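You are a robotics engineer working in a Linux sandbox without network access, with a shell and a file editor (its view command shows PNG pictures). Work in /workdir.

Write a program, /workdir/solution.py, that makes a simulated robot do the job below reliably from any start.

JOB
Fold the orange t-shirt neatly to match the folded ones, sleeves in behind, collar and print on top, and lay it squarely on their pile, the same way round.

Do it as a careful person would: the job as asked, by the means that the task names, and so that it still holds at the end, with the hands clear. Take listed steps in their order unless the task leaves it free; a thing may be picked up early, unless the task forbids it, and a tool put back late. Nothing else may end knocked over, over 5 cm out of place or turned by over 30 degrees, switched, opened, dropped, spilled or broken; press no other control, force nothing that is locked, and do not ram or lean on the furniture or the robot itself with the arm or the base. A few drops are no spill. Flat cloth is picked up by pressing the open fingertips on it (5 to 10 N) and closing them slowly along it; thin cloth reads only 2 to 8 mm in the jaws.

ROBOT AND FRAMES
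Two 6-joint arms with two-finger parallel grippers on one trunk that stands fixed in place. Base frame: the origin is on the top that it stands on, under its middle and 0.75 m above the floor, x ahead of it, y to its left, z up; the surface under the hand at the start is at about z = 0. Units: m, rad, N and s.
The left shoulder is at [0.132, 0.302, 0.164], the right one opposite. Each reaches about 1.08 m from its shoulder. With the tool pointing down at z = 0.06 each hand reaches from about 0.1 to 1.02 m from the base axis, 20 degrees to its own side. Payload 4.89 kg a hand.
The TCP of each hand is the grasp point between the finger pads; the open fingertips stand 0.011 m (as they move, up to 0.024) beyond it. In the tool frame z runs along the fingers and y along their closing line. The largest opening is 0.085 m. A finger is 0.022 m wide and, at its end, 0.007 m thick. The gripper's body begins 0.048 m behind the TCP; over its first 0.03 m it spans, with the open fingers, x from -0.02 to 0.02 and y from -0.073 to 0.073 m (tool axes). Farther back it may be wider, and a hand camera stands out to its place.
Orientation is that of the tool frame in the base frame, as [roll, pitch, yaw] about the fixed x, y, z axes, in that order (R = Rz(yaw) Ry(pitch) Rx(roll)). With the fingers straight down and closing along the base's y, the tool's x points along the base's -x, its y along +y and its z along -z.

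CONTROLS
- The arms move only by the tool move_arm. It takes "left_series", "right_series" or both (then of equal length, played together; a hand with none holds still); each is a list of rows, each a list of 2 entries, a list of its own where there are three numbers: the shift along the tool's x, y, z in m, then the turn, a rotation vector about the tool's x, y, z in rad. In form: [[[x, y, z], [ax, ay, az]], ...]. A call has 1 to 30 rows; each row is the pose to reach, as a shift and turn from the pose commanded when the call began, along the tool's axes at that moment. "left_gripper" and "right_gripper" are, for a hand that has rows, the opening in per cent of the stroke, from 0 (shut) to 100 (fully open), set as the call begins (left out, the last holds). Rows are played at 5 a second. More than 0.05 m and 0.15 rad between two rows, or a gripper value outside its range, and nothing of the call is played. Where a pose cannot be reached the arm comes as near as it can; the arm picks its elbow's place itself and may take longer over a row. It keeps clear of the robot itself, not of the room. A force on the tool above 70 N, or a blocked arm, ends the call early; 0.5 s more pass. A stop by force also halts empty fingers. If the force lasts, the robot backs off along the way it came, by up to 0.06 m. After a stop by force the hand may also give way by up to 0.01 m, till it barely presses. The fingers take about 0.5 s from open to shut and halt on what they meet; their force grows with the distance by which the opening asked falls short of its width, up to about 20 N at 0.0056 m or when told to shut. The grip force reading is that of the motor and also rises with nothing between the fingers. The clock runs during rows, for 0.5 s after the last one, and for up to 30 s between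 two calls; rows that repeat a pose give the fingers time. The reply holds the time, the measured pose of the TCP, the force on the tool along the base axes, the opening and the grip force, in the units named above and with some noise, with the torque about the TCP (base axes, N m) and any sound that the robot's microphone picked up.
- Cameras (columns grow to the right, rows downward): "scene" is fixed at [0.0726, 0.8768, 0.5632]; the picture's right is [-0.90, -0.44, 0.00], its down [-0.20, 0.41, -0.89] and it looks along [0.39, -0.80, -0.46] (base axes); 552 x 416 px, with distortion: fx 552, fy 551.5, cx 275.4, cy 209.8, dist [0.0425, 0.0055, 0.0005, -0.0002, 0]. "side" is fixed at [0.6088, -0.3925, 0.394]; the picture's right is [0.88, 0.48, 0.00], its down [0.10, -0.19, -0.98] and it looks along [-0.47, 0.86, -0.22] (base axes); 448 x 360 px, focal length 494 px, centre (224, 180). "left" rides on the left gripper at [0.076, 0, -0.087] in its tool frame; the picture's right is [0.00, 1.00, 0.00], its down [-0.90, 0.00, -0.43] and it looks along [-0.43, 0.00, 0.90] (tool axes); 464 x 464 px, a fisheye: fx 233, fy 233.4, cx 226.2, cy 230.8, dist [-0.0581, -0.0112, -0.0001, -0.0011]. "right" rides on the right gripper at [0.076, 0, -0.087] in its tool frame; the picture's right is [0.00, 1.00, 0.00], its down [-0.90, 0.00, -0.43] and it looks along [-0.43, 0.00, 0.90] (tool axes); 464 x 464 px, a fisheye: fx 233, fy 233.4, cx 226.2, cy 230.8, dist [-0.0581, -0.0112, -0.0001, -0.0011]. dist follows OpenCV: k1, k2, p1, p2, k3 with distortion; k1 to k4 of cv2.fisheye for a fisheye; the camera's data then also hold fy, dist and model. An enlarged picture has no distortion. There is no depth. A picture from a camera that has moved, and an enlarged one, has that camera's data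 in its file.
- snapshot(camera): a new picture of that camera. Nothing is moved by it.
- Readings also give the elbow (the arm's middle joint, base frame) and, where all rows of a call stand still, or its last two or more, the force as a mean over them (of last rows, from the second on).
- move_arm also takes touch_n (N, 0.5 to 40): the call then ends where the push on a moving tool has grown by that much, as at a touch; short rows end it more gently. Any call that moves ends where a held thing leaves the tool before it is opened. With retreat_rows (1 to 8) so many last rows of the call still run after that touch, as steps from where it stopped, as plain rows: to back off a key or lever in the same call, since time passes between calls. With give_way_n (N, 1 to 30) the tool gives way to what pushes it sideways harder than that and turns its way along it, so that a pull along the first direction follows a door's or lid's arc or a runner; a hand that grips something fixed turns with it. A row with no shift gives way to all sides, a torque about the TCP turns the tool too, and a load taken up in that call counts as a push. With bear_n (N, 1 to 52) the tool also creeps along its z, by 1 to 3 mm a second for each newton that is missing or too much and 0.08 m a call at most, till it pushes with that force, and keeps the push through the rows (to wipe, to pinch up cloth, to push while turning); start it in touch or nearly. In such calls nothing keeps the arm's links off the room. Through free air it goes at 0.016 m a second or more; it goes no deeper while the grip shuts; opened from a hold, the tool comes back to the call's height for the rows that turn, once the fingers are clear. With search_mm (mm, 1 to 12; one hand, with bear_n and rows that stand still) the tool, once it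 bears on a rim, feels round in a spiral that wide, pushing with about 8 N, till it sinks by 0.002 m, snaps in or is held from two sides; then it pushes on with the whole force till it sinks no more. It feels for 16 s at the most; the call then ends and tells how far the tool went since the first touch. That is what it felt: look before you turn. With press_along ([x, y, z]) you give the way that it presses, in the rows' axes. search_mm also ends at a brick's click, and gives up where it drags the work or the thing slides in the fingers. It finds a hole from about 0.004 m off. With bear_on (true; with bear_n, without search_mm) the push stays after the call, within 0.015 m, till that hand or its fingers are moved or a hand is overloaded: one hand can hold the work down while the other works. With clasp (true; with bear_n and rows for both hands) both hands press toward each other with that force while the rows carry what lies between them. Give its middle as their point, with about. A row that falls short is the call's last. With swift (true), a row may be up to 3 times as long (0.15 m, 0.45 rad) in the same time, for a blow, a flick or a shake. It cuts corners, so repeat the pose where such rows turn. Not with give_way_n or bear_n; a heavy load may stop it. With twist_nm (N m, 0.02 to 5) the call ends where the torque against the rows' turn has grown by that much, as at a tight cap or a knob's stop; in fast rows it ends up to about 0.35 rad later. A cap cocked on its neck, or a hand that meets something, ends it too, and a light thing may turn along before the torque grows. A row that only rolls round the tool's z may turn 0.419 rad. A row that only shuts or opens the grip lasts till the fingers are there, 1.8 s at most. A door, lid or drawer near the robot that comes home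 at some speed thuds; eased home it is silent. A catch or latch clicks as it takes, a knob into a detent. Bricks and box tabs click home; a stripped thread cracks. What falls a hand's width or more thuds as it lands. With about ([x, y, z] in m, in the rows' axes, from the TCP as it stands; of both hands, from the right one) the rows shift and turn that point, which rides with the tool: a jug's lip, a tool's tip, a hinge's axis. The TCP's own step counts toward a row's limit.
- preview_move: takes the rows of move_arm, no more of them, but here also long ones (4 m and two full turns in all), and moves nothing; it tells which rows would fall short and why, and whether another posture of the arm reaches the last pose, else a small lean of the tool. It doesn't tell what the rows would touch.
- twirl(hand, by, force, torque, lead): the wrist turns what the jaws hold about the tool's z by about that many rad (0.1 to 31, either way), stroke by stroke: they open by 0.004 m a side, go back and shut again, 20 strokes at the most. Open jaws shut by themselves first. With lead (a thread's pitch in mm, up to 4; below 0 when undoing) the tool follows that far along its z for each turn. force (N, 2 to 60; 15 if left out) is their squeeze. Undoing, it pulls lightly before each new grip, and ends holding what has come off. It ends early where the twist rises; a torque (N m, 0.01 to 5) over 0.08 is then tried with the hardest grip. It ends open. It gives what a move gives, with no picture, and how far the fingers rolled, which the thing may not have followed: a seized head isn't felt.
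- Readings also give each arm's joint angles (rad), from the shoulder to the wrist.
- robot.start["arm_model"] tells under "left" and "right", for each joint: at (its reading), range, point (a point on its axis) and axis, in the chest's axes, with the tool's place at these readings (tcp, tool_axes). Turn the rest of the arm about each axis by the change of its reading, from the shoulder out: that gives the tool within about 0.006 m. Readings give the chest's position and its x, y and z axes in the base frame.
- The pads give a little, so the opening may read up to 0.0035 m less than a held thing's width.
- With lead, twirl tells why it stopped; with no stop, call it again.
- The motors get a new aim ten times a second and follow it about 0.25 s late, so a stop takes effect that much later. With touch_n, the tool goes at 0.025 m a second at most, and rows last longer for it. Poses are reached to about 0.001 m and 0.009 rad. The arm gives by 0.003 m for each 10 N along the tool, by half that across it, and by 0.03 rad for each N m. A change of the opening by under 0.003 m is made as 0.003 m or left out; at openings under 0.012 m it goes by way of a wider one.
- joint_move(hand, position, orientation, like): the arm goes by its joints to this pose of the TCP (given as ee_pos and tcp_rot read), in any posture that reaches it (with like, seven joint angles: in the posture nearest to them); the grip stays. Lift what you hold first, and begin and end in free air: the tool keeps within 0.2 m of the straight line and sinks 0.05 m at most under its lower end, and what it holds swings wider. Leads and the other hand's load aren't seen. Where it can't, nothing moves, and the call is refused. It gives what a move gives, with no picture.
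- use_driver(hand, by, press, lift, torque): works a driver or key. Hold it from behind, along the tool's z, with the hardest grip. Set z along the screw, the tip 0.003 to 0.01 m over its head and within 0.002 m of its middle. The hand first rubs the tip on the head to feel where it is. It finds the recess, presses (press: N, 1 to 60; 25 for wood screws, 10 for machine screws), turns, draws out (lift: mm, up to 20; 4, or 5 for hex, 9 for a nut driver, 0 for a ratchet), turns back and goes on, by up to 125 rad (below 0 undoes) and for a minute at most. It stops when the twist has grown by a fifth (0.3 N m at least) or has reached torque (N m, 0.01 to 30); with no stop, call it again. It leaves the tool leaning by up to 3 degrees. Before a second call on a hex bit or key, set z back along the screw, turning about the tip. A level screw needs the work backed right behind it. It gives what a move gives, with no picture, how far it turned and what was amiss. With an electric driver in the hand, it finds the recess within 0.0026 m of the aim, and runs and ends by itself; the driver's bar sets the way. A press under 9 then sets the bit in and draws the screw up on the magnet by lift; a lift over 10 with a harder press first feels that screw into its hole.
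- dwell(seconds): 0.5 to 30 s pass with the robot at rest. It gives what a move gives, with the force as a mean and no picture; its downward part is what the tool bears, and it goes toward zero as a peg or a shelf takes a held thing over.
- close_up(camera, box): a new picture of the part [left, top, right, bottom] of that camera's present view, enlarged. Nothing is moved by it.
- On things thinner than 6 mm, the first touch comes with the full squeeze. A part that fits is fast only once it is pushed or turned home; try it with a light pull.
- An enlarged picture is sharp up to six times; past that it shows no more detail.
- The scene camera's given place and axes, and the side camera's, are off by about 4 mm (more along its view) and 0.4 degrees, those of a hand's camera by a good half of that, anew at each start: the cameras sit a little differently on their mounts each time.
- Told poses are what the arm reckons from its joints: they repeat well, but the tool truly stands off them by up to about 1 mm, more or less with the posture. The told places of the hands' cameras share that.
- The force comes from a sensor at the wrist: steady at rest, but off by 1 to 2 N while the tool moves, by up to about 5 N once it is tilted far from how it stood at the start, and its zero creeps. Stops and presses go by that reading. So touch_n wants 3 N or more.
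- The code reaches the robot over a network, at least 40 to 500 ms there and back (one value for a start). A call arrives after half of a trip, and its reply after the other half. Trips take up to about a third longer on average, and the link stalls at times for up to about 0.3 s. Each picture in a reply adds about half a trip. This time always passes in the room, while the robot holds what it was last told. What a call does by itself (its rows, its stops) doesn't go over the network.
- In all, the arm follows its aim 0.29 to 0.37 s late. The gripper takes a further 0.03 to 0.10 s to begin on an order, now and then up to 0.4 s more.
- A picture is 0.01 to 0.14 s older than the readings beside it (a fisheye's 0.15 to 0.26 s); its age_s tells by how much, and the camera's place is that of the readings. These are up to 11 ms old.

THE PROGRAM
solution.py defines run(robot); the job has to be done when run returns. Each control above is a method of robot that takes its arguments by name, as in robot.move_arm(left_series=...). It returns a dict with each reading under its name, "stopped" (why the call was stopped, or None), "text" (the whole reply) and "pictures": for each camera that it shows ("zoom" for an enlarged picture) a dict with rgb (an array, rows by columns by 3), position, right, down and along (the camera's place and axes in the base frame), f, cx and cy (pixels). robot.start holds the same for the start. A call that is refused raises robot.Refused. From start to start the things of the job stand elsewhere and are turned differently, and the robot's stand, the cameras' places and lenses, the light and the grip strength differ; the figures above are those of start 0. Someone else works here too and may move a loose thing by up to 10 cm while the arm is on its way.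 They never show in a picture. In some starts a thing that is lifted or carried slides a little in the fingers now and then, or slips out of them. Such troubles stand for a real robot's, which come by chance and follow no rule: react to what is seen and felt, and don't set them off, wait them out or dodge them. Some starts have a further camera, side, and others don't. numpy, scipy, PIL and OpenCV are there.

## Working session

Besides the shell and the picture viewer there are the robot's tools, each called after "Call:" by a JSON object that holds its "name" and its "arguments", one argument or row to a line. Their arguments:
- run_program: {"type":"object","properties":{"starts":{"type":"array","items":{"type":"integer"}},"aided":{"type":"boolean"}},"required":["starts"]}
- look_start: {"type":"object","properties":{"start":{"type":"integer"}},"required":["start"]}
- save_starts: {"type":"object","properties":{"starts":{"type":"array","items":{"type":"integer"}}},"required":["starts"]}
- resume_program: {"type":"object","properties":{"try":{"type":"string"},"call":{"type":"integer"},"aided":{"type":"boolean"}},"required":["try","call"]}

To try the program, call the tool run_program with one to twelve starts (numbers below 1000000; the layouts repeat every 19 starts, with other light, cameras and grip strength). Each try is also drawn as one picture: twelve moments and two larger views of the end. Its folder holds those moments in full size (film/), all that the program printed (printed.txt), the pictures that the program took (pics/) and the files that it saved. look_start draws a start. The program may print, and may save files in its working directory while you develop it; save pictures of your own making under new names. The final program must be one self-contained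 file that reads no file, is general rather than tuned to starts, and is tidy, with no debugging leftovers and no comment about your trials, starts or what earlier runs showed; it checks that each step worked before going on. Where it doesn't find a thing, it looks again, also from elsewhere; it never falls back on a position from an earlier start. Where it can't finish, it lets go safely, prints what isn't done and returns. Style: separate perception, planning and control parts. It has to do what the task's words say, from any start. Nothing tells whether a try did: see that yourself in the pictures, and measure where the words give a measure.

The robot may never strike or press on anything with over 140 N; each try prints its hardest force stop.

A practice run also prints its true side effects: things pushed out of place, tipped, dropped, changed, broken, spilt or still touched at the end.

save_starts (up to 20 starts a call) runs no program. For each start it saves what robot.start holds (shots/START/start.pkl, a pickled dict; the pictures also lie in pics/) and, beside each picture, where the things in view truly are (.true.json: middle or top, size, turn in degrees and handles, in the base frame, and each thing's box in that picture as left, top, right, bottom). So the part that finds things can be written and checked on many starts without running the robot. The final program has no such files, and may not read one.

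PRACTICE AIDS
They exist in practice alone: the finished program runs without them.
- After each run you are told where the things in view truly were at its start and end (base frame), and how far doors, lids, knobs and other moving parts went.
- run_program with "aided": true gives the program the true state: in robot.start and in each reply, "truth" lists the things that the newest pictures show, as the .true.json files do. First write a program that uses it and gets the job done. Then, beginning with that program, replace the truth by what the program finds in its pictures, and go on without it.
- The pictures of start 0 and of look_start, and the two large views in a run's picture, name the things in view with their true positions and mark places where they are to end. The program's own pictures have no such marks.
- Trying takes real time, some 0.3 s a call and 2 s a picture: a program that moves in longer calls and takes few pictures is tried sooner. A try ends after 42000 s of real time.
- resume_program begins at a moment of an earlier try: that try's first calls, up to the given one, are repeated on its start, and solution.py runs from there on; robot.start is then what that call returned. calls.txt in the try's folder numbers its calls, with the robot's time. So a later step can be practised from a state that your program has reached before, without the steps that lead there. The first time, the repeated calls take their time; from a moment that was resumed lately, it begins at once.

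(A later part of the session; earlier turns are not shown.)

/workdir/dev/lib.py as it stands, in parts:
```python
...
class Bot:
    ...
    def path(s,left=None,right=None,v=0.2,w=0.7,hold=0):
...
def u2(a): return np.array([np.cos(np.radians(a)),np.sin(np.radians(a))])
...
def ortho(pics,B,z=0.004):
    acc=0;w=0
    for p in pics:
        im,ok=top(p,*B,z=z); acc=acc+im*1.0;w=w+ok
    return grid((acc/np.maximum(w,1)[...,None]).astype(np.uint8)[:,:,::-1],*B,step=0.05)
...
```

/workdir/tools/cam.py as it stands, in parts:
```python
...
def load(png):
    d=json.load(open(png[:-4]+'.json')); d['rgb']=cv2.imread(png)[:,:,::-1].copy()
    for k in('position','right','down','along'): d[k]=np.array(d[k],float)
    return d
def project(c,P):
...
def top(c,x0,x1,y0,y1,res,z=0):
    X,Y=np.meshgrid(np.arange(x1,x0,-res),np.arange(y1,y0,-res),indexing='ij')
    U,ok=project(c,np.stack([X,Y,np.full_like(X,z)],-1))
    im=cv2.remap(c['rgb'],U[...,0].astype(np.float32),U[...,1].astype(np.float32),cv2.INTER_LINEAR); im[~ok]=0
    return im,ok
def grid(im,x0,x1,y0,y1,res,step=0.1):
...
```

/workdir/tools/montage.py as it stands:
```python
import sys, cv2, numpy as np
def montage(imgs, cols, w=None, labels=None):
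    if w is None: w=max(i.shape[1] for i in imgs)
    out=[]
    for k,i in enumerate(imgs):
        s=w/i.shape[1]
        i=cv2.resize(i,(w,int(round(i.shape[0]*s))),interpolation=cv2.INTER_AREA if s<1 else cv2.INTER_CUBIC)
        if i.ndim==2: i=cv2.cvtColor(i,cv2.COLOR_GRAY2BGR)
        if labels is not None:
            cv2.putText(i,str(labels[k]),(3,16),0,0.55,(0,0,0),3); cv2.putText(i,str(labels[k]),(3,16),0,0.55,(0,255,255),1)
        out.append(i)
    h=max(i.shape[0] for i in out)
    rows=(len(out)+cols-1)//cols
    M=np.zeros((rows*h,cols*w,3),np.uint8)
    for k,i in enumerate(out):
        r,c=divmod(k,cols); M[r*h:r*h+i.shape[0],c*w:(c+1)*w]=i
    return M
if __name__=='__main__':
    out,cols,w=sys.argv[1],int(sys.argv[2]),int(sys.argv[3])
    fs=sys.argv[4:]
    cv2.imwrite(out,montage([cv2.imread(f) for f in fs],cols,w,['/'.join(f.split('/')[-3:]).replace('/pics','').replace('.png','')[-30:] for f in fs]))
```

View /workdir/start0/pics/000_scene.png

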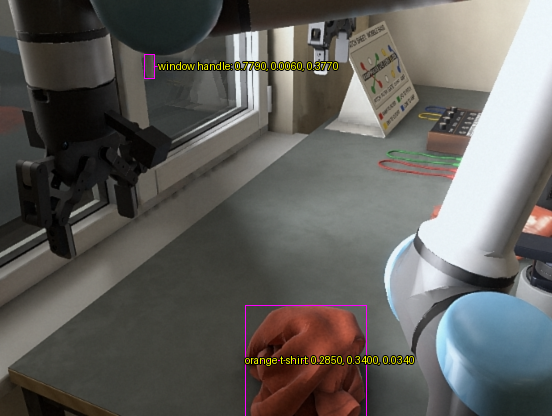

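```bash
cd /workdir; cat runs/008_start38/solution.py; echo -----; cat runs/009_start38/solution.py; echo -----; cat runs/009_start38/log.txt; echo -----; cat runs/010_start38/solution.py; cat runs/010_start38/log.txt
```

```text
import sys
sys.path.insert(0,'/workdir/dev')
from lib import *
V={0:(-90,0,0.085),19:(-105,1,0.085),38:(-75,2,0.085),5:(-90,1,0.075),24:(-105,0,0.095),43:(-120,2,0.075),12:(-90,2,0.095),31:(-60,0,0.085),13:(-105,2,0.085),32:(-90,0,0.065),16:(-75,1,0.085),35:(-120,0,0.085)}
def run(robot):
    print(time.ctime())
    b=Bot(robot); s=tr(b); c=np.array(s['centre']); rel,mode,zg=V[startno()]
    d=np.array(s['neck'])-c; nd=np.degrees(np.arctan2(d[1],d[0]))%360
    drag=nd+rel      # world direction, at the grasp, that is to become the drag direction
    y0=drag-90 if startno()%2==0 else drag-45; y1=y0-drag   # drag toward +x
    b.go(left=[((c[0],c[1],0.2),down(y0)),((c[0],c[1],zg),down(y0))],right=[((0.4,-0.25,0.35),down(0))]*2,v=0.24)
    b.play({'left':[(b.p['left']+[0,0,0.0005*i],b.R['left']) for i in (1,2,3,4)]},{'left':0})
    b.go(left=[((c[0],c[1],0.2),down(y0)),((0.28,0.2,0.36),down(y1)),((0.27,0.18,0.29),down(y1)),((0.55,0.18,0.06),down(y1))],v=0.24)
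    b.go(left=[(0.55,0.18,0.062),(0.55,0.18,0.064),(0.55,0.18,0.2),((0.42,0.18,0.3),down(0))],grip={'left':100},v=0.24)
    b.snap('left'); s=tr(b)
    A,B=np.array(s['own_corners'][2]),np.array(s['own_corners'][3])
    if A[1]<B[1]: A,B=B,A
    m=np.array(s['centre']); 
    def inw(P): v=(m-P)[:2]; return P[:2]+0.018*v/np.linalg.norm(v)
    a,bb=inw(A),inw(B)
    if np.linalg.norm(a-bb)<0.13: print('too near'); return
    b.go(left=[((a[0],a[1],0.15),down(-90))],right=[((bb[0],bb[1],0.15),down(90))],v=0.24)
    b.snap('left'); b.snap('right')
    pinch2(b,{'left':(*a,-90),'right':(*bb,90)},o=0.05,mode=mode,near=0.006 if mode==2 else 0.012)
    b.go(left=[(a[0],a[1]+0.02,0.15),(0.33,0.33,0.5)],right=[(bb[0],bb[1]-0.02,0.15),(0.33,0.0,0.5)],v=0.24)
    tr(b); b.snap('scene')
    for i in range(8):
        r=b.go(left=[b.p['left']+[0,0.0125,0]],right=[b.p['right']-[0,0.0125,0]],v=0.24)
        if r['right_force'][1]-r['left_force'][1]>4: break
    s=tr(b); b.snap('scene'); b.snap('left'); b.snap('right')
    yl,yr=b.p['left'][1]-0.005,b.p['right'][1]+0.005
    b.go(left=[(0.22,yl,0.5),(0.22,yl,0.42),(0.60,yl,0.05),(0.63,yl,0.03)],right=[(0.22,yr,0.5),(0.22,yr,0.42),(0.60,yr,0.05),(0.63,yr,0.03)],v=0.24)
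    tr(b)
    b.go(left=[(0.63,yl,0.032),(0.63,yl,0.034),(0.63,yl,0.15),((0.5,0.5,0.35),down(0))],right=[(0.63,yr,0.032),(0.63,yr,0.034),(0.63,yr,0.15),((0.47,0.16,0.4),down(0))],grip={'left':70,'right':70},v=0.24)
    b.grip(n=1,right=100)
    b.snap('right'); b.zoom('right',[76,20,376,320]); tr(b)
    print(time.ctime())
-----
import sys
sys.path.insert(0,'/workdir/dev')
from lib import *
@logged
def run(robot):
    b=Bot(robot); b.snap('right'); s=tr(b)
    H=sorted(s['own_corners'][:2],key=lambda p:-p[1]); hl,hr=np.array(H)
    grab(b,{'left':(hl[0]+0.008,hl[1]-0.018,down(0)),'right':(hr[0]+0.008,hr[1]+0.018,down(0))},above=0.12)
    b.snap('left'); b.snap('right')
    w=np.linalg.norm(hl-hr)/2-0.018; yc=0.08
    def both(pts,**k): return b.go(left=[(x,yc+w,z) for x,z in pts],right=[(x,yc-w,z) for x,z in pts],v=0.24,**k)
    both([(0.40,0.12),(0.50,0.42),(0.56,0.54)],hold=2); b.snap('scene'); b.snap('side'); b.snap('right'); tr(b)
    both([(0.60,0.50),(0.58,0.44),(0.22,0.06),(0.18,0.032)]); tr(b)
    b.go(left=[(0.16,yc+w,0.035),(0.15,yc+w,0.08),(0.2,yc+w,0.2),(0.35,0.42,0.3)],right=[(0.16,yc-w,0.035),(0.15,yc-w,0.08),(0.2,yc-w,0.2),(0.40,yc,0.38)],grip={'left':45,'right':45},v=0.24)
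    b.grip(n=1,right=100)
    b.snap('right'); tr(b)
    b.go(right=[((0.5,yc,0.33),down(0,-15))],v=0.24)
    b.zoom('right',[126,100,326,300]);b.zoom('right',[200,80,370,250]);b.zoom('right',[80,80,250,250])
    b.go(right=[((0.4,yc,0.38),down(0))],v=0.24)
-----
Mon Dec 28 07:16:58 2026
  TRUTH c [0.546, 0.131, 0.006] own [[0.36, -0.032, 0.002], [0.348, 0.272, 0.006], [0.631, 0.378, 0.012], [0.616, -0.06, 0.013]] neck [0.535, 0.153, 0.006] open 0.68 top 0.034
#2 t=41.2 (8s) l [0.3558, 0.2531, 0.0263] o=0.0400 F=[-0.6, -0.2, 0.4] r [0.3669, -0.0129, 0.0264] o=0.0404 F=[-0.2, -0.5, 0.5] 
#3 t=42.4 (13s) l [0.3561, 0.2531, 0.0242] o=0.0400 F=[-1.4, 0.2, 6.2] r [0.367, -0.0124, 0.0243] o=0.0404 F=[-1.5, -0.7, 7.0] 
#4 t=48.1 (83s) l [0.3561, 0.2532, 0.0267] o=0.0040 F=[0.3, -3.2, 2.2] r [0.3674, -0.0117, 0.0263] o=0.0040 F=[-0.1, 0.9, 6.9] 
#7 t=51.9 (56s) l [0.5606, 0.2111, 0.5372] o=0.0040 F=[-0.7, -1.9, 0.1] r [0.5599, -0.0547, 0.5373] o=0.0036 F=[-0.3, 2.1, -0.5] 
  TRUTH c [0.58, 0.079, 0.318] own [[0.553, -0.055, 0.513], [0.553, 0.212, 0.512], [0.544, 0.233, 0.188], [0.577, -0.132, 0.206]] neck [0.573, 0.094, 0.128] open 0.13 top 0.532
#11 t=56.2 (60s) l [0.1891, 0.2153, 0.036] o=0.0040 F=[0.0, -2.8, 0.2] r [0.1798, -0.0546, 0.0296] o=0.0036 F=[0.7, 2.7, 1.0]  left hand out of reach, approached as far as the arm can: row 17 (row 17: the arm would meet the robot's body; short by 0.012 m and 0.0 rad)
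  TRUTH c [0.401, 0.08, 0.005] own [[0.173, -0.054, 0.005], [0.182, 0.216, 0.011], [0.487, 0.224, 0.001], [0.495, -0.126, 0.005]] neck [0.596, 0.09, 0.002] open 0.9 top 0.031
#12 t=57.7 (11s) l [0.1886, 0.2154, 0.0365] o=0.0388 F=[-0.5, -0.7, 0.5] r [0.1592, -0.0544, 0.0327] o=0.0388 F=[0.4, 0.3, 0.4]  left hand out of reach, approached as far as the arm can: row 1 (row 1: the arm would meet the robot's body; short by 0.028 m and 0.0 rad)
#13 t=59.2 (4s) r [0.1592, -0.0544, 0.0326] o=0.0848 F=[0.0, 0.2, 0.0] 
  TRUTH c [0.401, 0.081, 0.004] own [[0.171, -0.071, 0.002], [0.18, 0.221, 0.002], [0.487, 0.224, 0.001], [0.495, -0.126, 0.005]] neck [0.596, 0.09, 0.002] open 0.91 top 0.026
#15 t=61.9 (4s) r [0.5002, 0.0791, 0.3305] o=0.0848 F=[0.0, 0.0, 0.3] 
#19 t=63.5 (2s) r [0.4, 0.0795, 0.38] o=0.0848 F=[-0.1, 0.1, 0.4] 
-----
import sys
sys.path.insert(0,'/workdir/dev')
from lib import *
@logged
def run(robot):
    b=Bot(robot); D=down(0)
    b.go(left=[b.p['left']+[0.005,0,0.1],(0.45,0.3,0.2)],right=[b.p['right'],(0.25,-0.1,0.2)],v=0.24)
    def look(name):
        b.go(left=[b.p['left']+[0,0,0.1],((0.45,0.38,0.25),D)],right=[b.p['right']+[0,0,0.1],((0.42,0.06,0.33),D)],grip={'left':60,'right':60},v=0.24)
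        b.grip(n=1,right=100)
        p=b.snap('right'); tr(b); cv2.imwrite('o_%s.png'%name,ortho([p],(0.12,0.68,-0.18,0.34,0.001))); b.snap('side')
    def fold(T,line,sg,o=0.035):
        grab2(b,{h:(*t,D) for h,t in T.items()},o=o); b.snap('left'); b.snap('right'); b.snap('side'); tr(b)
        P={}
        for h,t in T.items():
            r=abs(t[1]-line)
            P[h]=arc(b.p[h],(t[0],line+sg*r,0.034),0.8*r,D,D,10)
        b.play(P); b.snap('side'); b.snap('left'); b.snap('right'); tr(b)
        b.grip(n=1,left=35,right=35)
    fold({'left':(0.485,-0.112),'right':(0.185,-0.062)},-0.014,1)
    look('f1')
    b.go(left=[(0.47,0.27,0.2)],right=[(0.22,0.18,0.2)],v=0.24)
    s=tr(b); h=max(s['own_corners'][:2],key=lambda p:p[1]); dy=h[1]-0.225
    fold({'left':(0.485,0.26+dy),'right':(h[0]+0.012,h[1]-0.01)},0.17+dy,-1)
    look('f2')
Mon Dec 28 07:27:04 2026
#1 t=66.3 (4s) l [0.4508, 0.2994, 0.1998] o=0.0388 F=[-0.5, -0.4, 0.5] r [0.2506, -0.1007, 0.2009] o=0.0848 F=[0.4, -0.1, 0.5] 
#2 t=69.1 (10s) l [0.4835, -0.1138, 0.025] o=0.0348 F=[-1.0, -0.8, 3.7] r [0.1865, -0.0632, 0.0255] o=0.0352 F=[-0.3, 0.3, 2.5] 
#3 t=70.1 (14s) l [0.4842, -0.1132, 0.0265] o=0.0048 F=[0.3, 0.0, 1.3] r [0.1859, -0.0633, 0.0278] o=0.0032 F=[0.2, 0.3, 0.8] 
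  TRUTH c [0.4, 0.077, 0.004] own [[0.172, -0.063, 0.004], [0.175, 0.221, 0.002], [0.485, 0.224, 0.001], [0.493, -0.114, 0.008]] neck [0.595, 0.09, 0.002] open 0.9 top 0.026
#7 t=73.0 (39s) l [0.4842, 0.0831, 0.0338] o=0.0040 F=[-0.8, -0.9, 2.0] r [0.1855, 0.0328, 0.0349] o=0.0032 F=[-0.3, -0.1, 1.3] 
  TRUTH c [0.399, 0.104, 0.006] own [[0.172, 0.033, 0.011], [0.175, 0.221, 0.002], [0.485, 0.224, 0.001], [0.493, 0.082, 0.015]] neck [0.594, 0.087, 0.002] open 0.69 top 0.036
#11 t=74.3 (17s) l [0.4841, 0.0831, 0.0339] o=0.0300 F=[-0.6, -0.2, 1.1] r [0.1855, 0.0326, 0.0349] o=0.0304 F=[-0.3, 0.1, 0.7] 
#12 t=77.0 (22s) l [0.4497, 0.3792, 0.2499] o=0.0512 F=[0.3, 0.1, 0.1] r [0.421, 0.06, 0.3307] o=0.0512 F=[0.0, -0.5, 0.1] 
#13 t=78.3 (2s) r [0.4209, 0.06, 0.3302] o=0.0852 F=[-0.2, 0.0, 0.2] 
  TRUTH c [0.399, 0.104, 0.006] own [[0.175, 0.046, 0.018], [0.175, 0.221, 0.002], [0.485, 0.224, 0.001], [0.486, 0.088, 0.015]] neck [0.594, 0.087, 0.002] open 0.71 top 0.028
#16 t=80.6 (3s) l [0.4697, 0.2688, 0.1994] o=0.0512 F=[-0.6, -0.2, 0.3] r [0.2196, 0.1793, 0.1998] o=0.0852 F=[0.2, 0.0, 0.3] 
  TRUTH c [0.399, 0.104, 0.006] own [[0.175, 0.046, 0.018], [0.175, 0.221, 0.002], [0.485, 0.224, 0.001], [0.486, 0.088, 0.015]] neck [0.594, 0.087, 0.002] open 0.71 top 0.028
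#17 t=81.8 (3s) l [0.482, 0.2575, 0.1034] o=0.0352 F=[-0.6, -0.1, 0.5] r [0.1976, 0.2003, 0.1172] o=0.0356 F=[0.4, -0.2, 0.5]  left hand out of reach, approached as far as the arm can: row 3 (row 3: the arm would meet the other arm; short by 0.024 m and 0.0 rad) right hand out of reach, approached as far as the arm can: row 3 (row 3: the arm would meet the other arm; short by 0.04 m and 0.0 rad)
#18 t=83.3 (3s) l [0.4821, 0.2577, 0.1056] o=0.0000 F=[-0.4, 0.0, 0.3] r [0.1975, 0.2, 0.1194] o=0.0000 F=[0.2, 0.0, 0.3] 
  TRUTH c [0.399, 0.104, 0.006] own [[0.175, 0.046, 0.018], [0.175, 0.221, 0.002], [0.485, 0.224, 0.001], [0.486, 0.088, 0.015]] neck [0.594, 0.087, 0.002] open 0.71 top 0.028
#22 t=86.2 (10s) l [0.484, 0.0762, 0.0338] o=0.0000 F=[0.0, 0.0, 1.4] r [0.1874, 0.1208, 0.0345] o=0.0000 F=[0.4, -0.1, 0.5] 
  TRUTH c [0.399, 0.104, 0.006] own [[0.175, 0.046, 0.018], [0.175, 0.221, 0.002], [0.485, 0.224, 0.001], [0.486, 0.089, 0.015]] neck [0.594, 0.087, 0.002] open 0.71 top 0.027
#26 t=87.7 (18s) l [0.484, 0.0765, 0.034] o=0.0300 F=[0.1, 0.0, 1.3] r [0.187, 0.1212, 0.0344] o=0.0300 F=[0.1, 0.2, 0.7] 
#27 t=90.4 (19s) l [0.4498, 0.3803, 0.2499] o=0.0508 F=[-0.3, -0.4, 0.0] r [0.4195, 0.06, 0.331] o=0.0508 F=[-0.7, -0.3, 0.0] 
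#28 t=91.9 (2s) r [0.4196, 0.0599, 0.331] o=0.0848 F=[0.0, -0.1, 0.0] 
  TRUTH c [0.399, 0.104, 0.006] own [[0.175, 0.046, 0.018], [0.175, 0.221, 0.002], [0.485, 0.224, 0.001], [0.482, 0.089, 0.009]] neck [0.594, 0.087, 0.002] open 0.71 top 0.027
```

View /workdir/runs/008_start38/film.png

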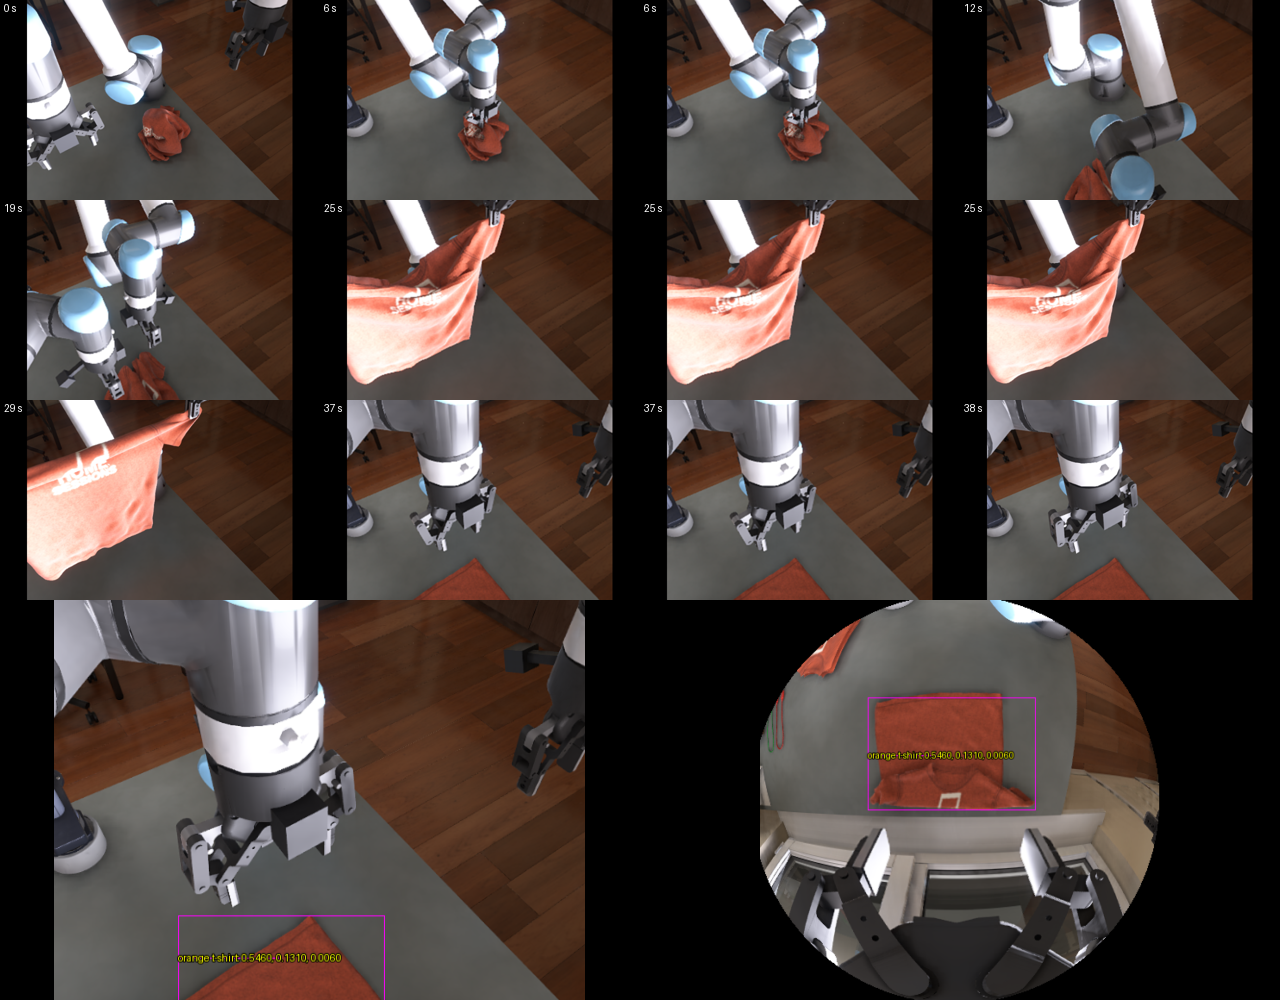

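```bash
cd /workdir; cat > /tmp/a.py <<'E'
import sys,pickle,glob
sys.path.insert(0,'/workdir/dev')
from lib import *
B=(-0.5,0.85,-0.65,0.75,0.003)
ims=[];L=[]
for i in (0,12,1,3,7,8):
    s=pickle.load(open(glob.glob('runs/01[56]_start%d/survey.pkl'%i)[0],'rb'))
    best=None
    for k in('left','right','back'):
        im,ok=top(s[k],*B)
        X,Y=np.meshgrid(np.arange(B[1],B[0],-B[4]),np.arange(B[3],B[2],-B[4]),indexing='ij')
        c=s[k]['position']; d=np.hypot(X-c[0]+0.05,Y-c[1]); d[~ok]=9
        if best is None: best=im;bd=d
        else: best[d<bd]=im[d<bd]; bd=np.minimum(bd,d)
    ims.append(grid(best[:,:,::-1],*B,step=0.2));L.append(i)
cv2.imwrite('viz/a.png',montage(ims,3,560,L))
E
python3 /tmp/a.py; python3 - <<'E'
import pickle,numpy as np
for i in range(19):
    s=pickle.load(open('/workdir/shots/%d/start.pkl'%i,'rb'))
    import json,glob
    T={}
    for f in glob.glob('/workdir/shots/%d/pics/*.true.json'%i):
        d=json.load(open(f))
        for t in (d if isinstance(d,list) else d.get('things',d.get('truth',[]))): T[t['name']]=t
    t=T.get('orange t-shirt')
    print(i,s['left_ee_pos'],s['right_ee_pos'],t and (t['centre'],round(np.degrees(np.arctan2(t['neck'][1]-t['centre'][1],t['neck'][0]-t['centre'][0])))),list(s['pictures']))
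E
```

```text
0 [0.4583, 0.506, 0.2886] [0.3876, 0.0284, 0.3693] ([0.285, 0.34, 0.034], 165) ['scene', 'right', 'left', 'side']
1 [0.4369, 0.4766, 0.3419] [0.4717, 0.0578, 0.2872] ([0.376, 0.096, 0.034], 133) ['scene', 'right', 'left', 'side']
2 [0.4621, 0.5974, 0.2655] [0.5606, 0.027, 0.3012] ([0.333, 0.105, 0.034], 135) ['scene', 'right', 'left', 'side']
3 [0.5346, 0.5558, 0.3423] [0.3875, 0.031, 0.3455] ([0.36, 0.197, 0.034], 117) ['scene', 'right', 'left', 'side']
4 [0.4234, 0.4824, 0.3207] [0.3882, 0.0114, 0.3724] ([0.344, 0.172, 0.034], 124) ['scene', 'right', 'left', 'side']
5 [0.3586, 0.5123, 0.3108] [0.3871, 0.0314, 0.3618] ([0.396, 0.334, 0.034], -165) ['scene', 'right', 'left', 'side']
6 [0.4486, 0.4302, 0.3314] [0.3867, 0.0385, 0.3723] ([0.302, 0.142, 0.034], 115) ['scene', 'right', 'left', 'side']
7 [0.4083, 0.5756, 0.2733] [0.4709, 0.0606, 0.2797] ([0.245, 0.155, 0.034], 124) ['scene', 'right', 'left', 'side']
8 [0.5939, 0.5442, 0.3422] [0.3867, 0.0381, 0.3426] ([0.34, 0.191, 0.034], 116) ['scene', 'right', 'left', 'side']
9 [0.4438, 0.572, 0.3439] [0.3882, 0.0078, 0.362] ([0.306, 0.127, 0.034], 111) ['scene', 'right', 'left', 'side']
10 [0.3954, 0.5117, 0.3203] [0.5607, -0.0153, 0.3238] ([0.331, 0.11, 0.034], 130) ['scene', 'right', 'left', 'side']
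11 [0.384, 0.5013, 0.3512] [0.474, 0.0225, 0.2902] ([0.32, 0.118, 0.034], 110) ['scene', 'right', 'left', 'side']
12 [0.4424, 0.4649, 0.3535] [0.3849, 0.0535, 0.3474] ([0.449, 0.492, 0.034], -177) ['scene', 'right', 'left', 'side']
13 [0.4252, 0.4884, 0.3021] [0.4669, 0.0866, 0.3417] ([0.273, 0.338, 0.034], -168) ['scene', 'right', 'left', 'side']
14 [0.4313, 0.5728, 0.3495] [0.5608, -0.0174, 0.3183] ([0.335, 0.188, 0.034], 125) ['scene', 'right', 'left', 'side']
15 [0.4512, 0.6362, 0.3745] [0.4746, 0.0143, 0.3262] ([0.347, 0.184, 0.034], 120) ['scene', 'right', 'left', 'side']
16 [0.3722, 0.4852, 0.2814] [0.3848, 0.0519, 0.3677] ([0.318, 0.357, 0.034], 179) ['scene', 'right', 'left', 'side']
17 [0.3935, 0.4908, 0.331] [0.4742, 0.0039, 0.3406] ([0.318, 0.128, 0.034], 145) ['scene', 'right', 'left', 'side']
18 [0.4297, 0.5191, 0.3377] [0.5614, 0.0048, 0.3006] ([0.329, 0.118, 0.034], 135) ['scene', 'right', 'left', 'side']
```

View /workdir/viz/a.png

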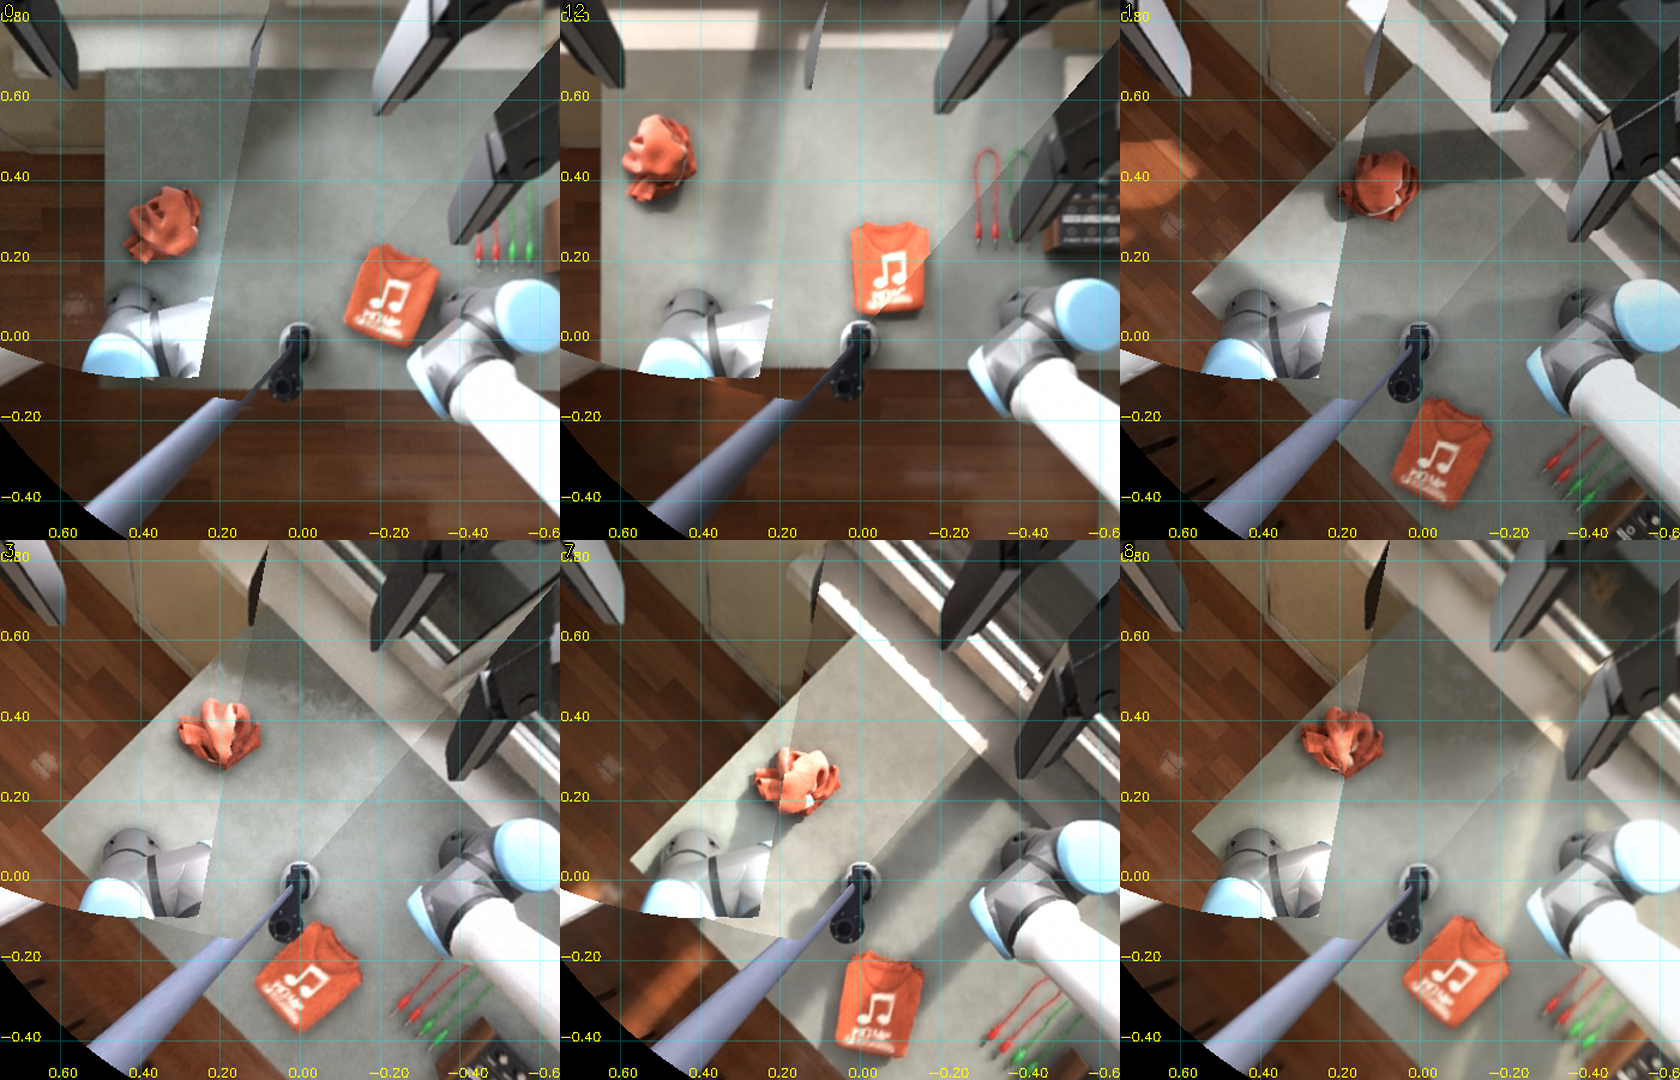

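```bash
cd /workdir; cat > /tmp/a.py <<'E'
import sys,pickle,glob
sys.path.insert(0,'/workdir/dev')
from lib import *
ims=[]
s=pickle.load(open('runs/015_start0/survey.pkl','rb'))
ims+= [s['start']['pictures']['scene']['rgb'][150:416,0:300,::-1].copy()]
s=pickle.load(open('runs/015_start7/survey.pkl','rb'))
ims+= [s['start']['pictures']['scene']['rgb'][:,:,::-1].copy(),s['right']['rgb'][:,:,::-1].copy()]
p=load('runs/009_start38/pics/045_right.png')
ims.append(ortho([p],(0.1,0.7,-0.22,0.38,0.001)))
for f in('038_scene','039_side'): ims.append(cv2.imread('runs/009_start38/pics/%s.png'%f))
cv2.imwrite('viz/a.png',montage(ims,3,560))
E
python3 /tmp/a.py
```

```text
(no output)
```

View /workdir/viz/a.png

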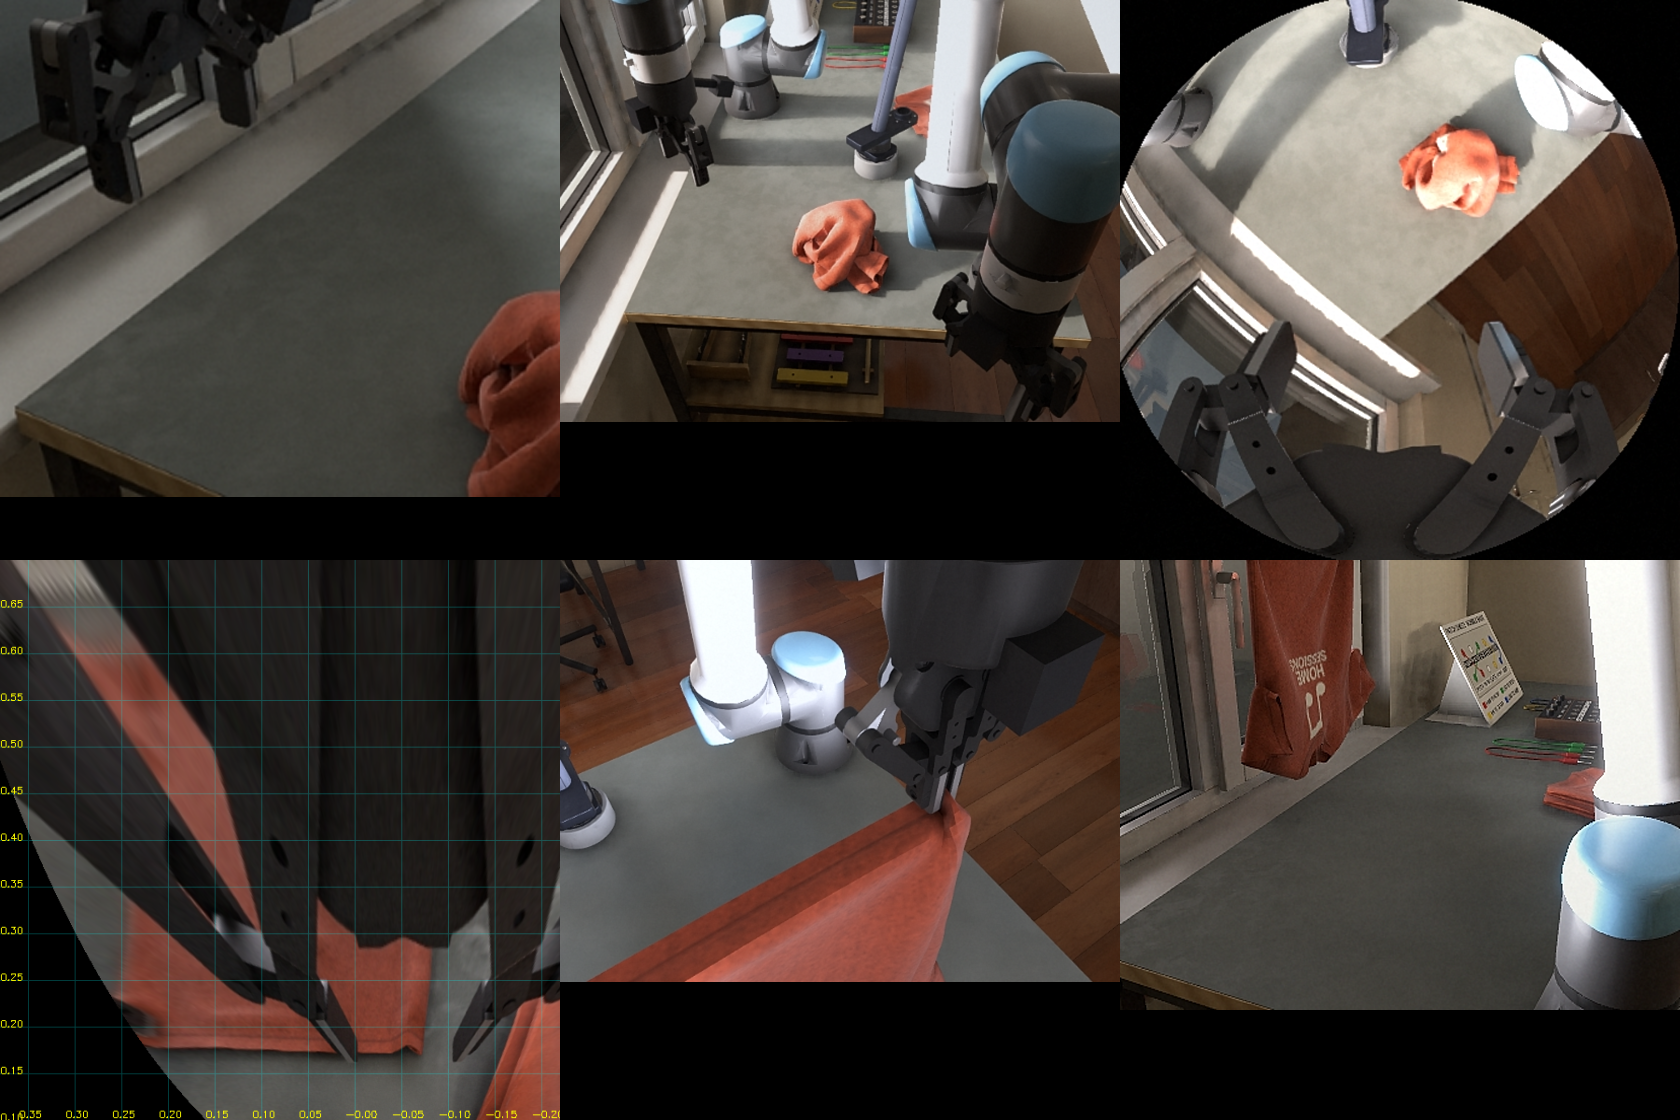

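```bash
cd /workdir; cat > /tmp/a.py <<'E'
import sys,pickle,glob
sys.path.insert(0,'/workdir/dev')
from lib import *
s=pickle.load(open('runs/015_start7/survey.pkl','rb'))
ims=[]
B=(0.5,0.9,-0.1,0.3,0.001)
for z in (0,-0.03,-0.06):
    a=top(s['left'],*B,z=z)[0]; b=top(s['right'],*B,z=z)[0]
    im=np.dstack([a[...,1],a[...,1],b[...,1]])
    ims.append(grid(im,*B,step=0.1))
p=load('runs/009_start38/pics/047_zoom.png'); q=load('runs/009_start38/pics/048_zoom.png')
ims+=[ortho([p],(0.25,0.7,-0.2,0.35,0.001)),cv2.imread('runs/010_start38/o_f1.png'),cv2.imread('runs/011_start38/o_f2.png')]
cv2.imwrite('viz/a.png',montage(ims,3,500))
E
python3 /tmp/a.py
```

```text
(no output)
```

View /workdir/viz/a.png

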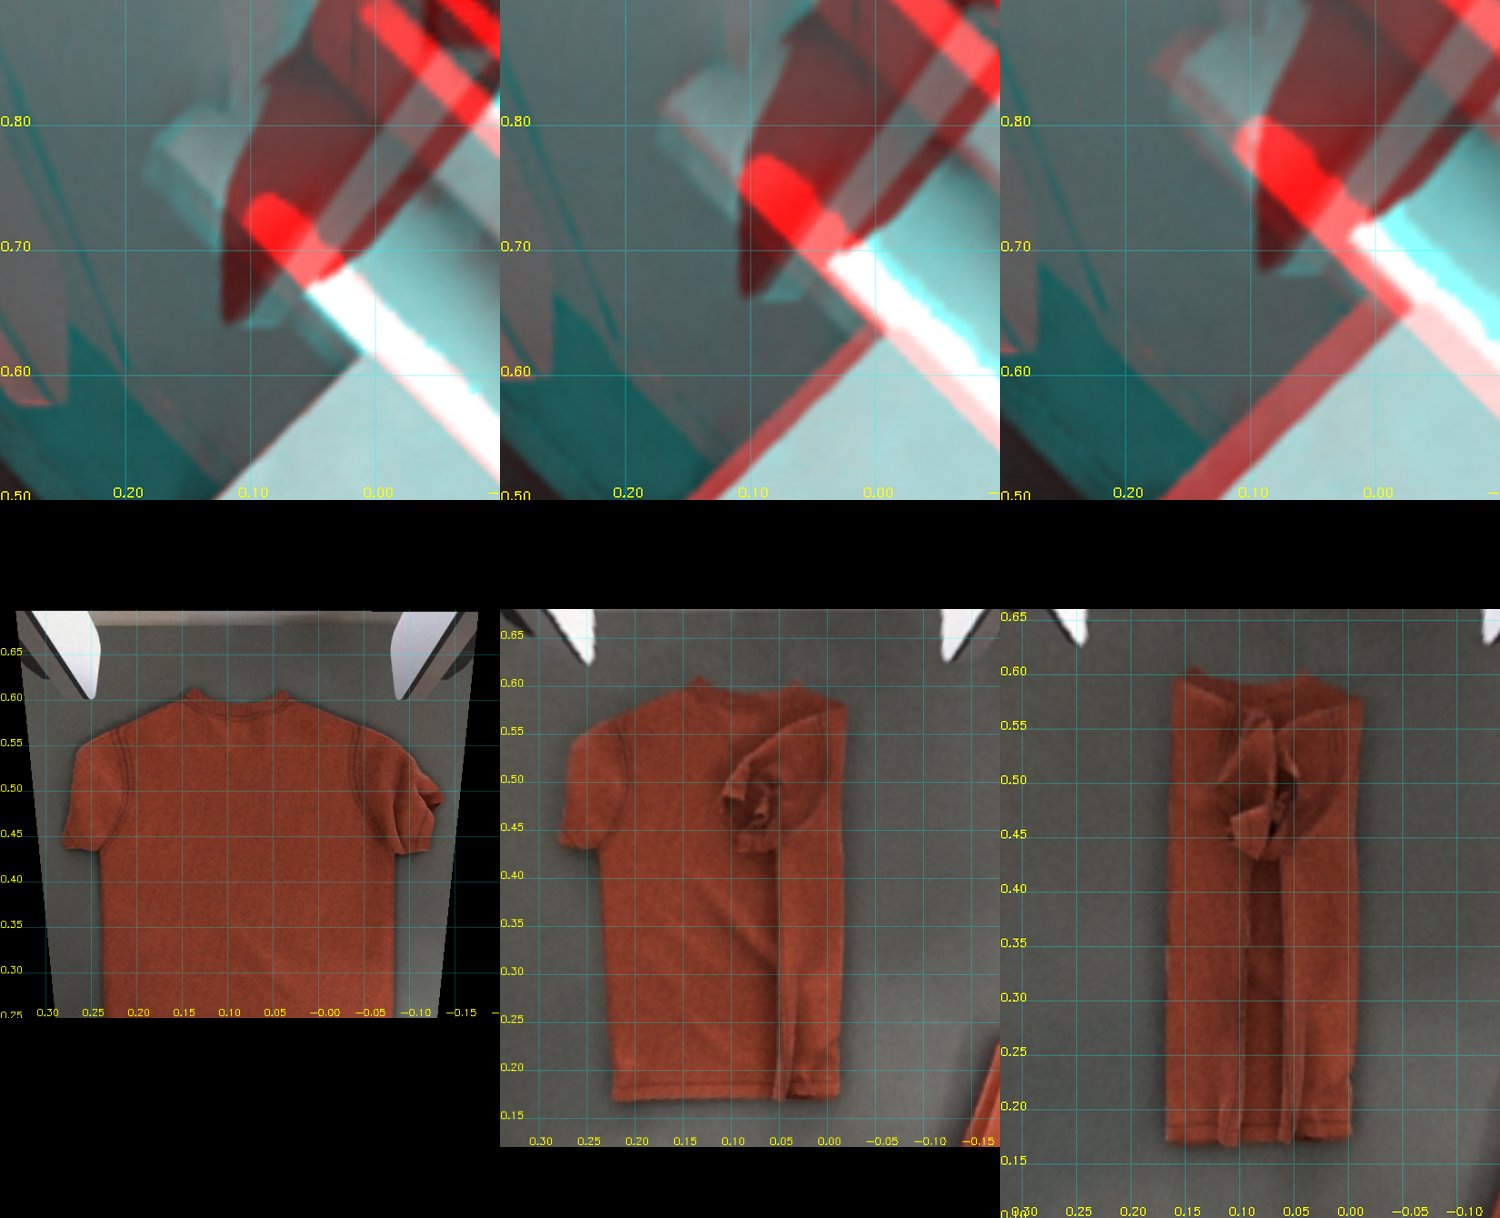

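```bash
cd /workdir; cat > /tmp/a.py <<'E'
import sys,pickle,glob
sys.path.insert(0,'/workdir/dev')
from lib import *
ims=[];L=[]
for i in range(19):
    s=pickle.load(open(glob.glob('runs/01[56]_start%d/survey.pkl'%i)[0],'rb'))
    t=[t for t in s['truth1'] if t['name']=='orange t-shirt'][0]
    c=np.array(t['centre']); nd=np.degrees(np.arctan2(t['neck'][1]-c[1],t['neck'][0]-c[0]))
    k=min(('left','right'),key=lambda k:np.linalg.norm(s[k]['position'][:2]-c[:2]))
    g=np.arange(0.15,-0.15,-0.001); A,Bv=np.meshgrid(g,g,indexing='ij')
    P=c[:2]+A[...,None]*u2(nd)+Bv[...,None]*u2(nd+90)
    U,ok=project(s[k],np.dstack([P,np.full_like(A,0.035)]))
    im=cv2.remap(s[k]['rgb'],U[...,0].astype(np.float32),U[...,1].astype(np.float32),1)[:,:,::-1].copy()
    d=s[k]['position'][:2]-c[:2]; cv2.circle(im,(int(150-1000*d@u2(nd+90)),int(150-1000*d@u2(nd))),3,(255,0,0),-1); cv2.circle(im,(150,150),2,(0,255,0),-1)
    ims.append(im);L.append(i)
cv2.imwrite('viz/a.png',montage(ims,5,300,L))
E
python3 /tmp/a.py
```

```text
(no output)
```

View /workdir/viz/a.png

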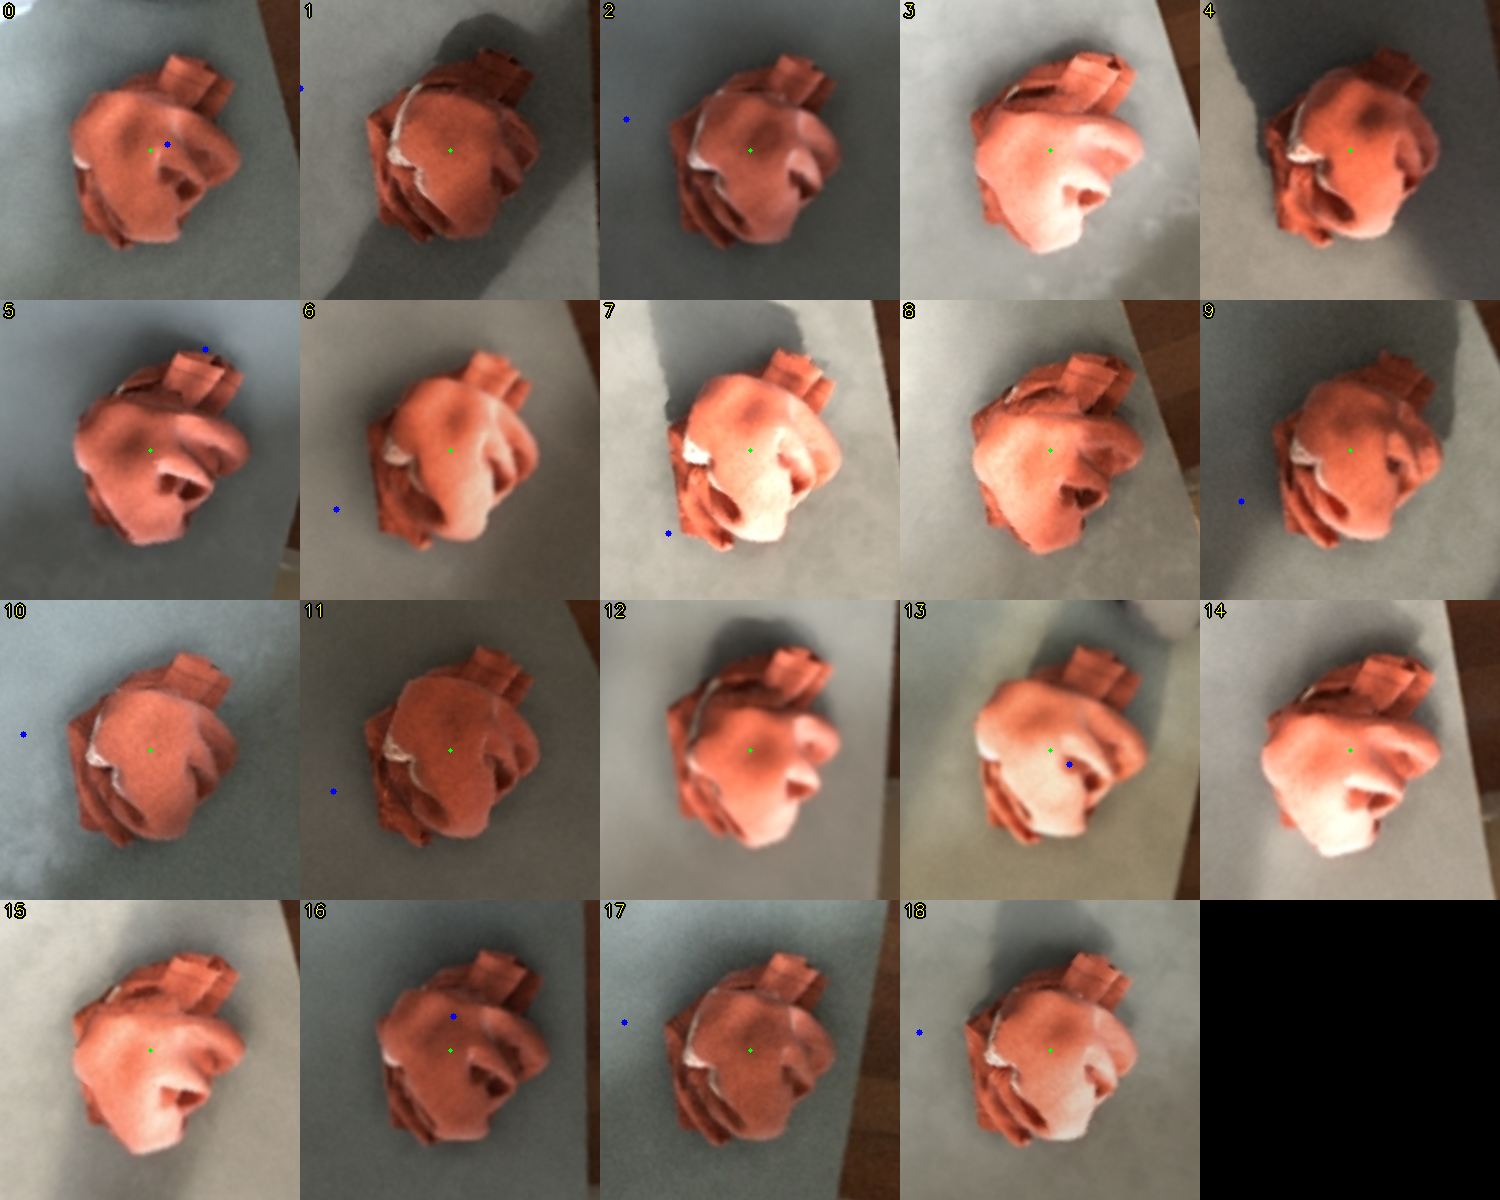

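```bash
cd /workdir; cat > /tmp/a.py <<'E'
import sys,pickle,glob,re
sys.path.insert(0,'/workdir/dev')
from lib import *
V={0:(-90,0,0.085),19:(-105,1,0.085),38:(-75,2,0.085),5:(-90,1,0.075),24:(-105,0,0.095),43:(-120,2,0.075),12:(-90,2,0.095),31:(-60,0,0.085),13:(-105,2,0.085),32:(-90,0,0.065),16:(-75,1,0.085),35:(-120,0,0.085)}
ims=[];L=[]
for i in sorted(V,key=lambda i:V[i][0]):
    d='runs/008_start%d/pics/'%i
    p=load(sorted(glob.glob(d+'*_left.png'))[1]); B=(0.15,0.7,-0.1,0.45,0.002)
    im=ortho([p],B,0.01)
    t=[l for l in open('runs/008_start%d/printed.txt'%i) if 'TRUTH' in l][1]
    own=eval(re.search(r'own (.*) neck',t).group(1)); neck=eval(re.search(r'neck (.*) open',t).group(1))
    for k,o in enumerate(own+[neck]): cv2.circle(im,(int((B[3]-o[1])/B[4]),int((B[1]-o[0])/B[4])),3,[(255,0,0),(255,0,0),(0,255,0),(0,255,0),(255,255,255)][k],-1)
    ims.append(im);L.append('%d %s'%(i,V[i]))
    f=sorted(glob.glob(d+'*_right.png'))
    ims.append(ortho([load(f[-1])],B,0.005) if len(f)>2 else im*0);L.append('')
cv2.imwrite('viz/a.png',montage(ims,6,280,L))
E
python3 /tmp/a.py
```

```text
(no output)
```

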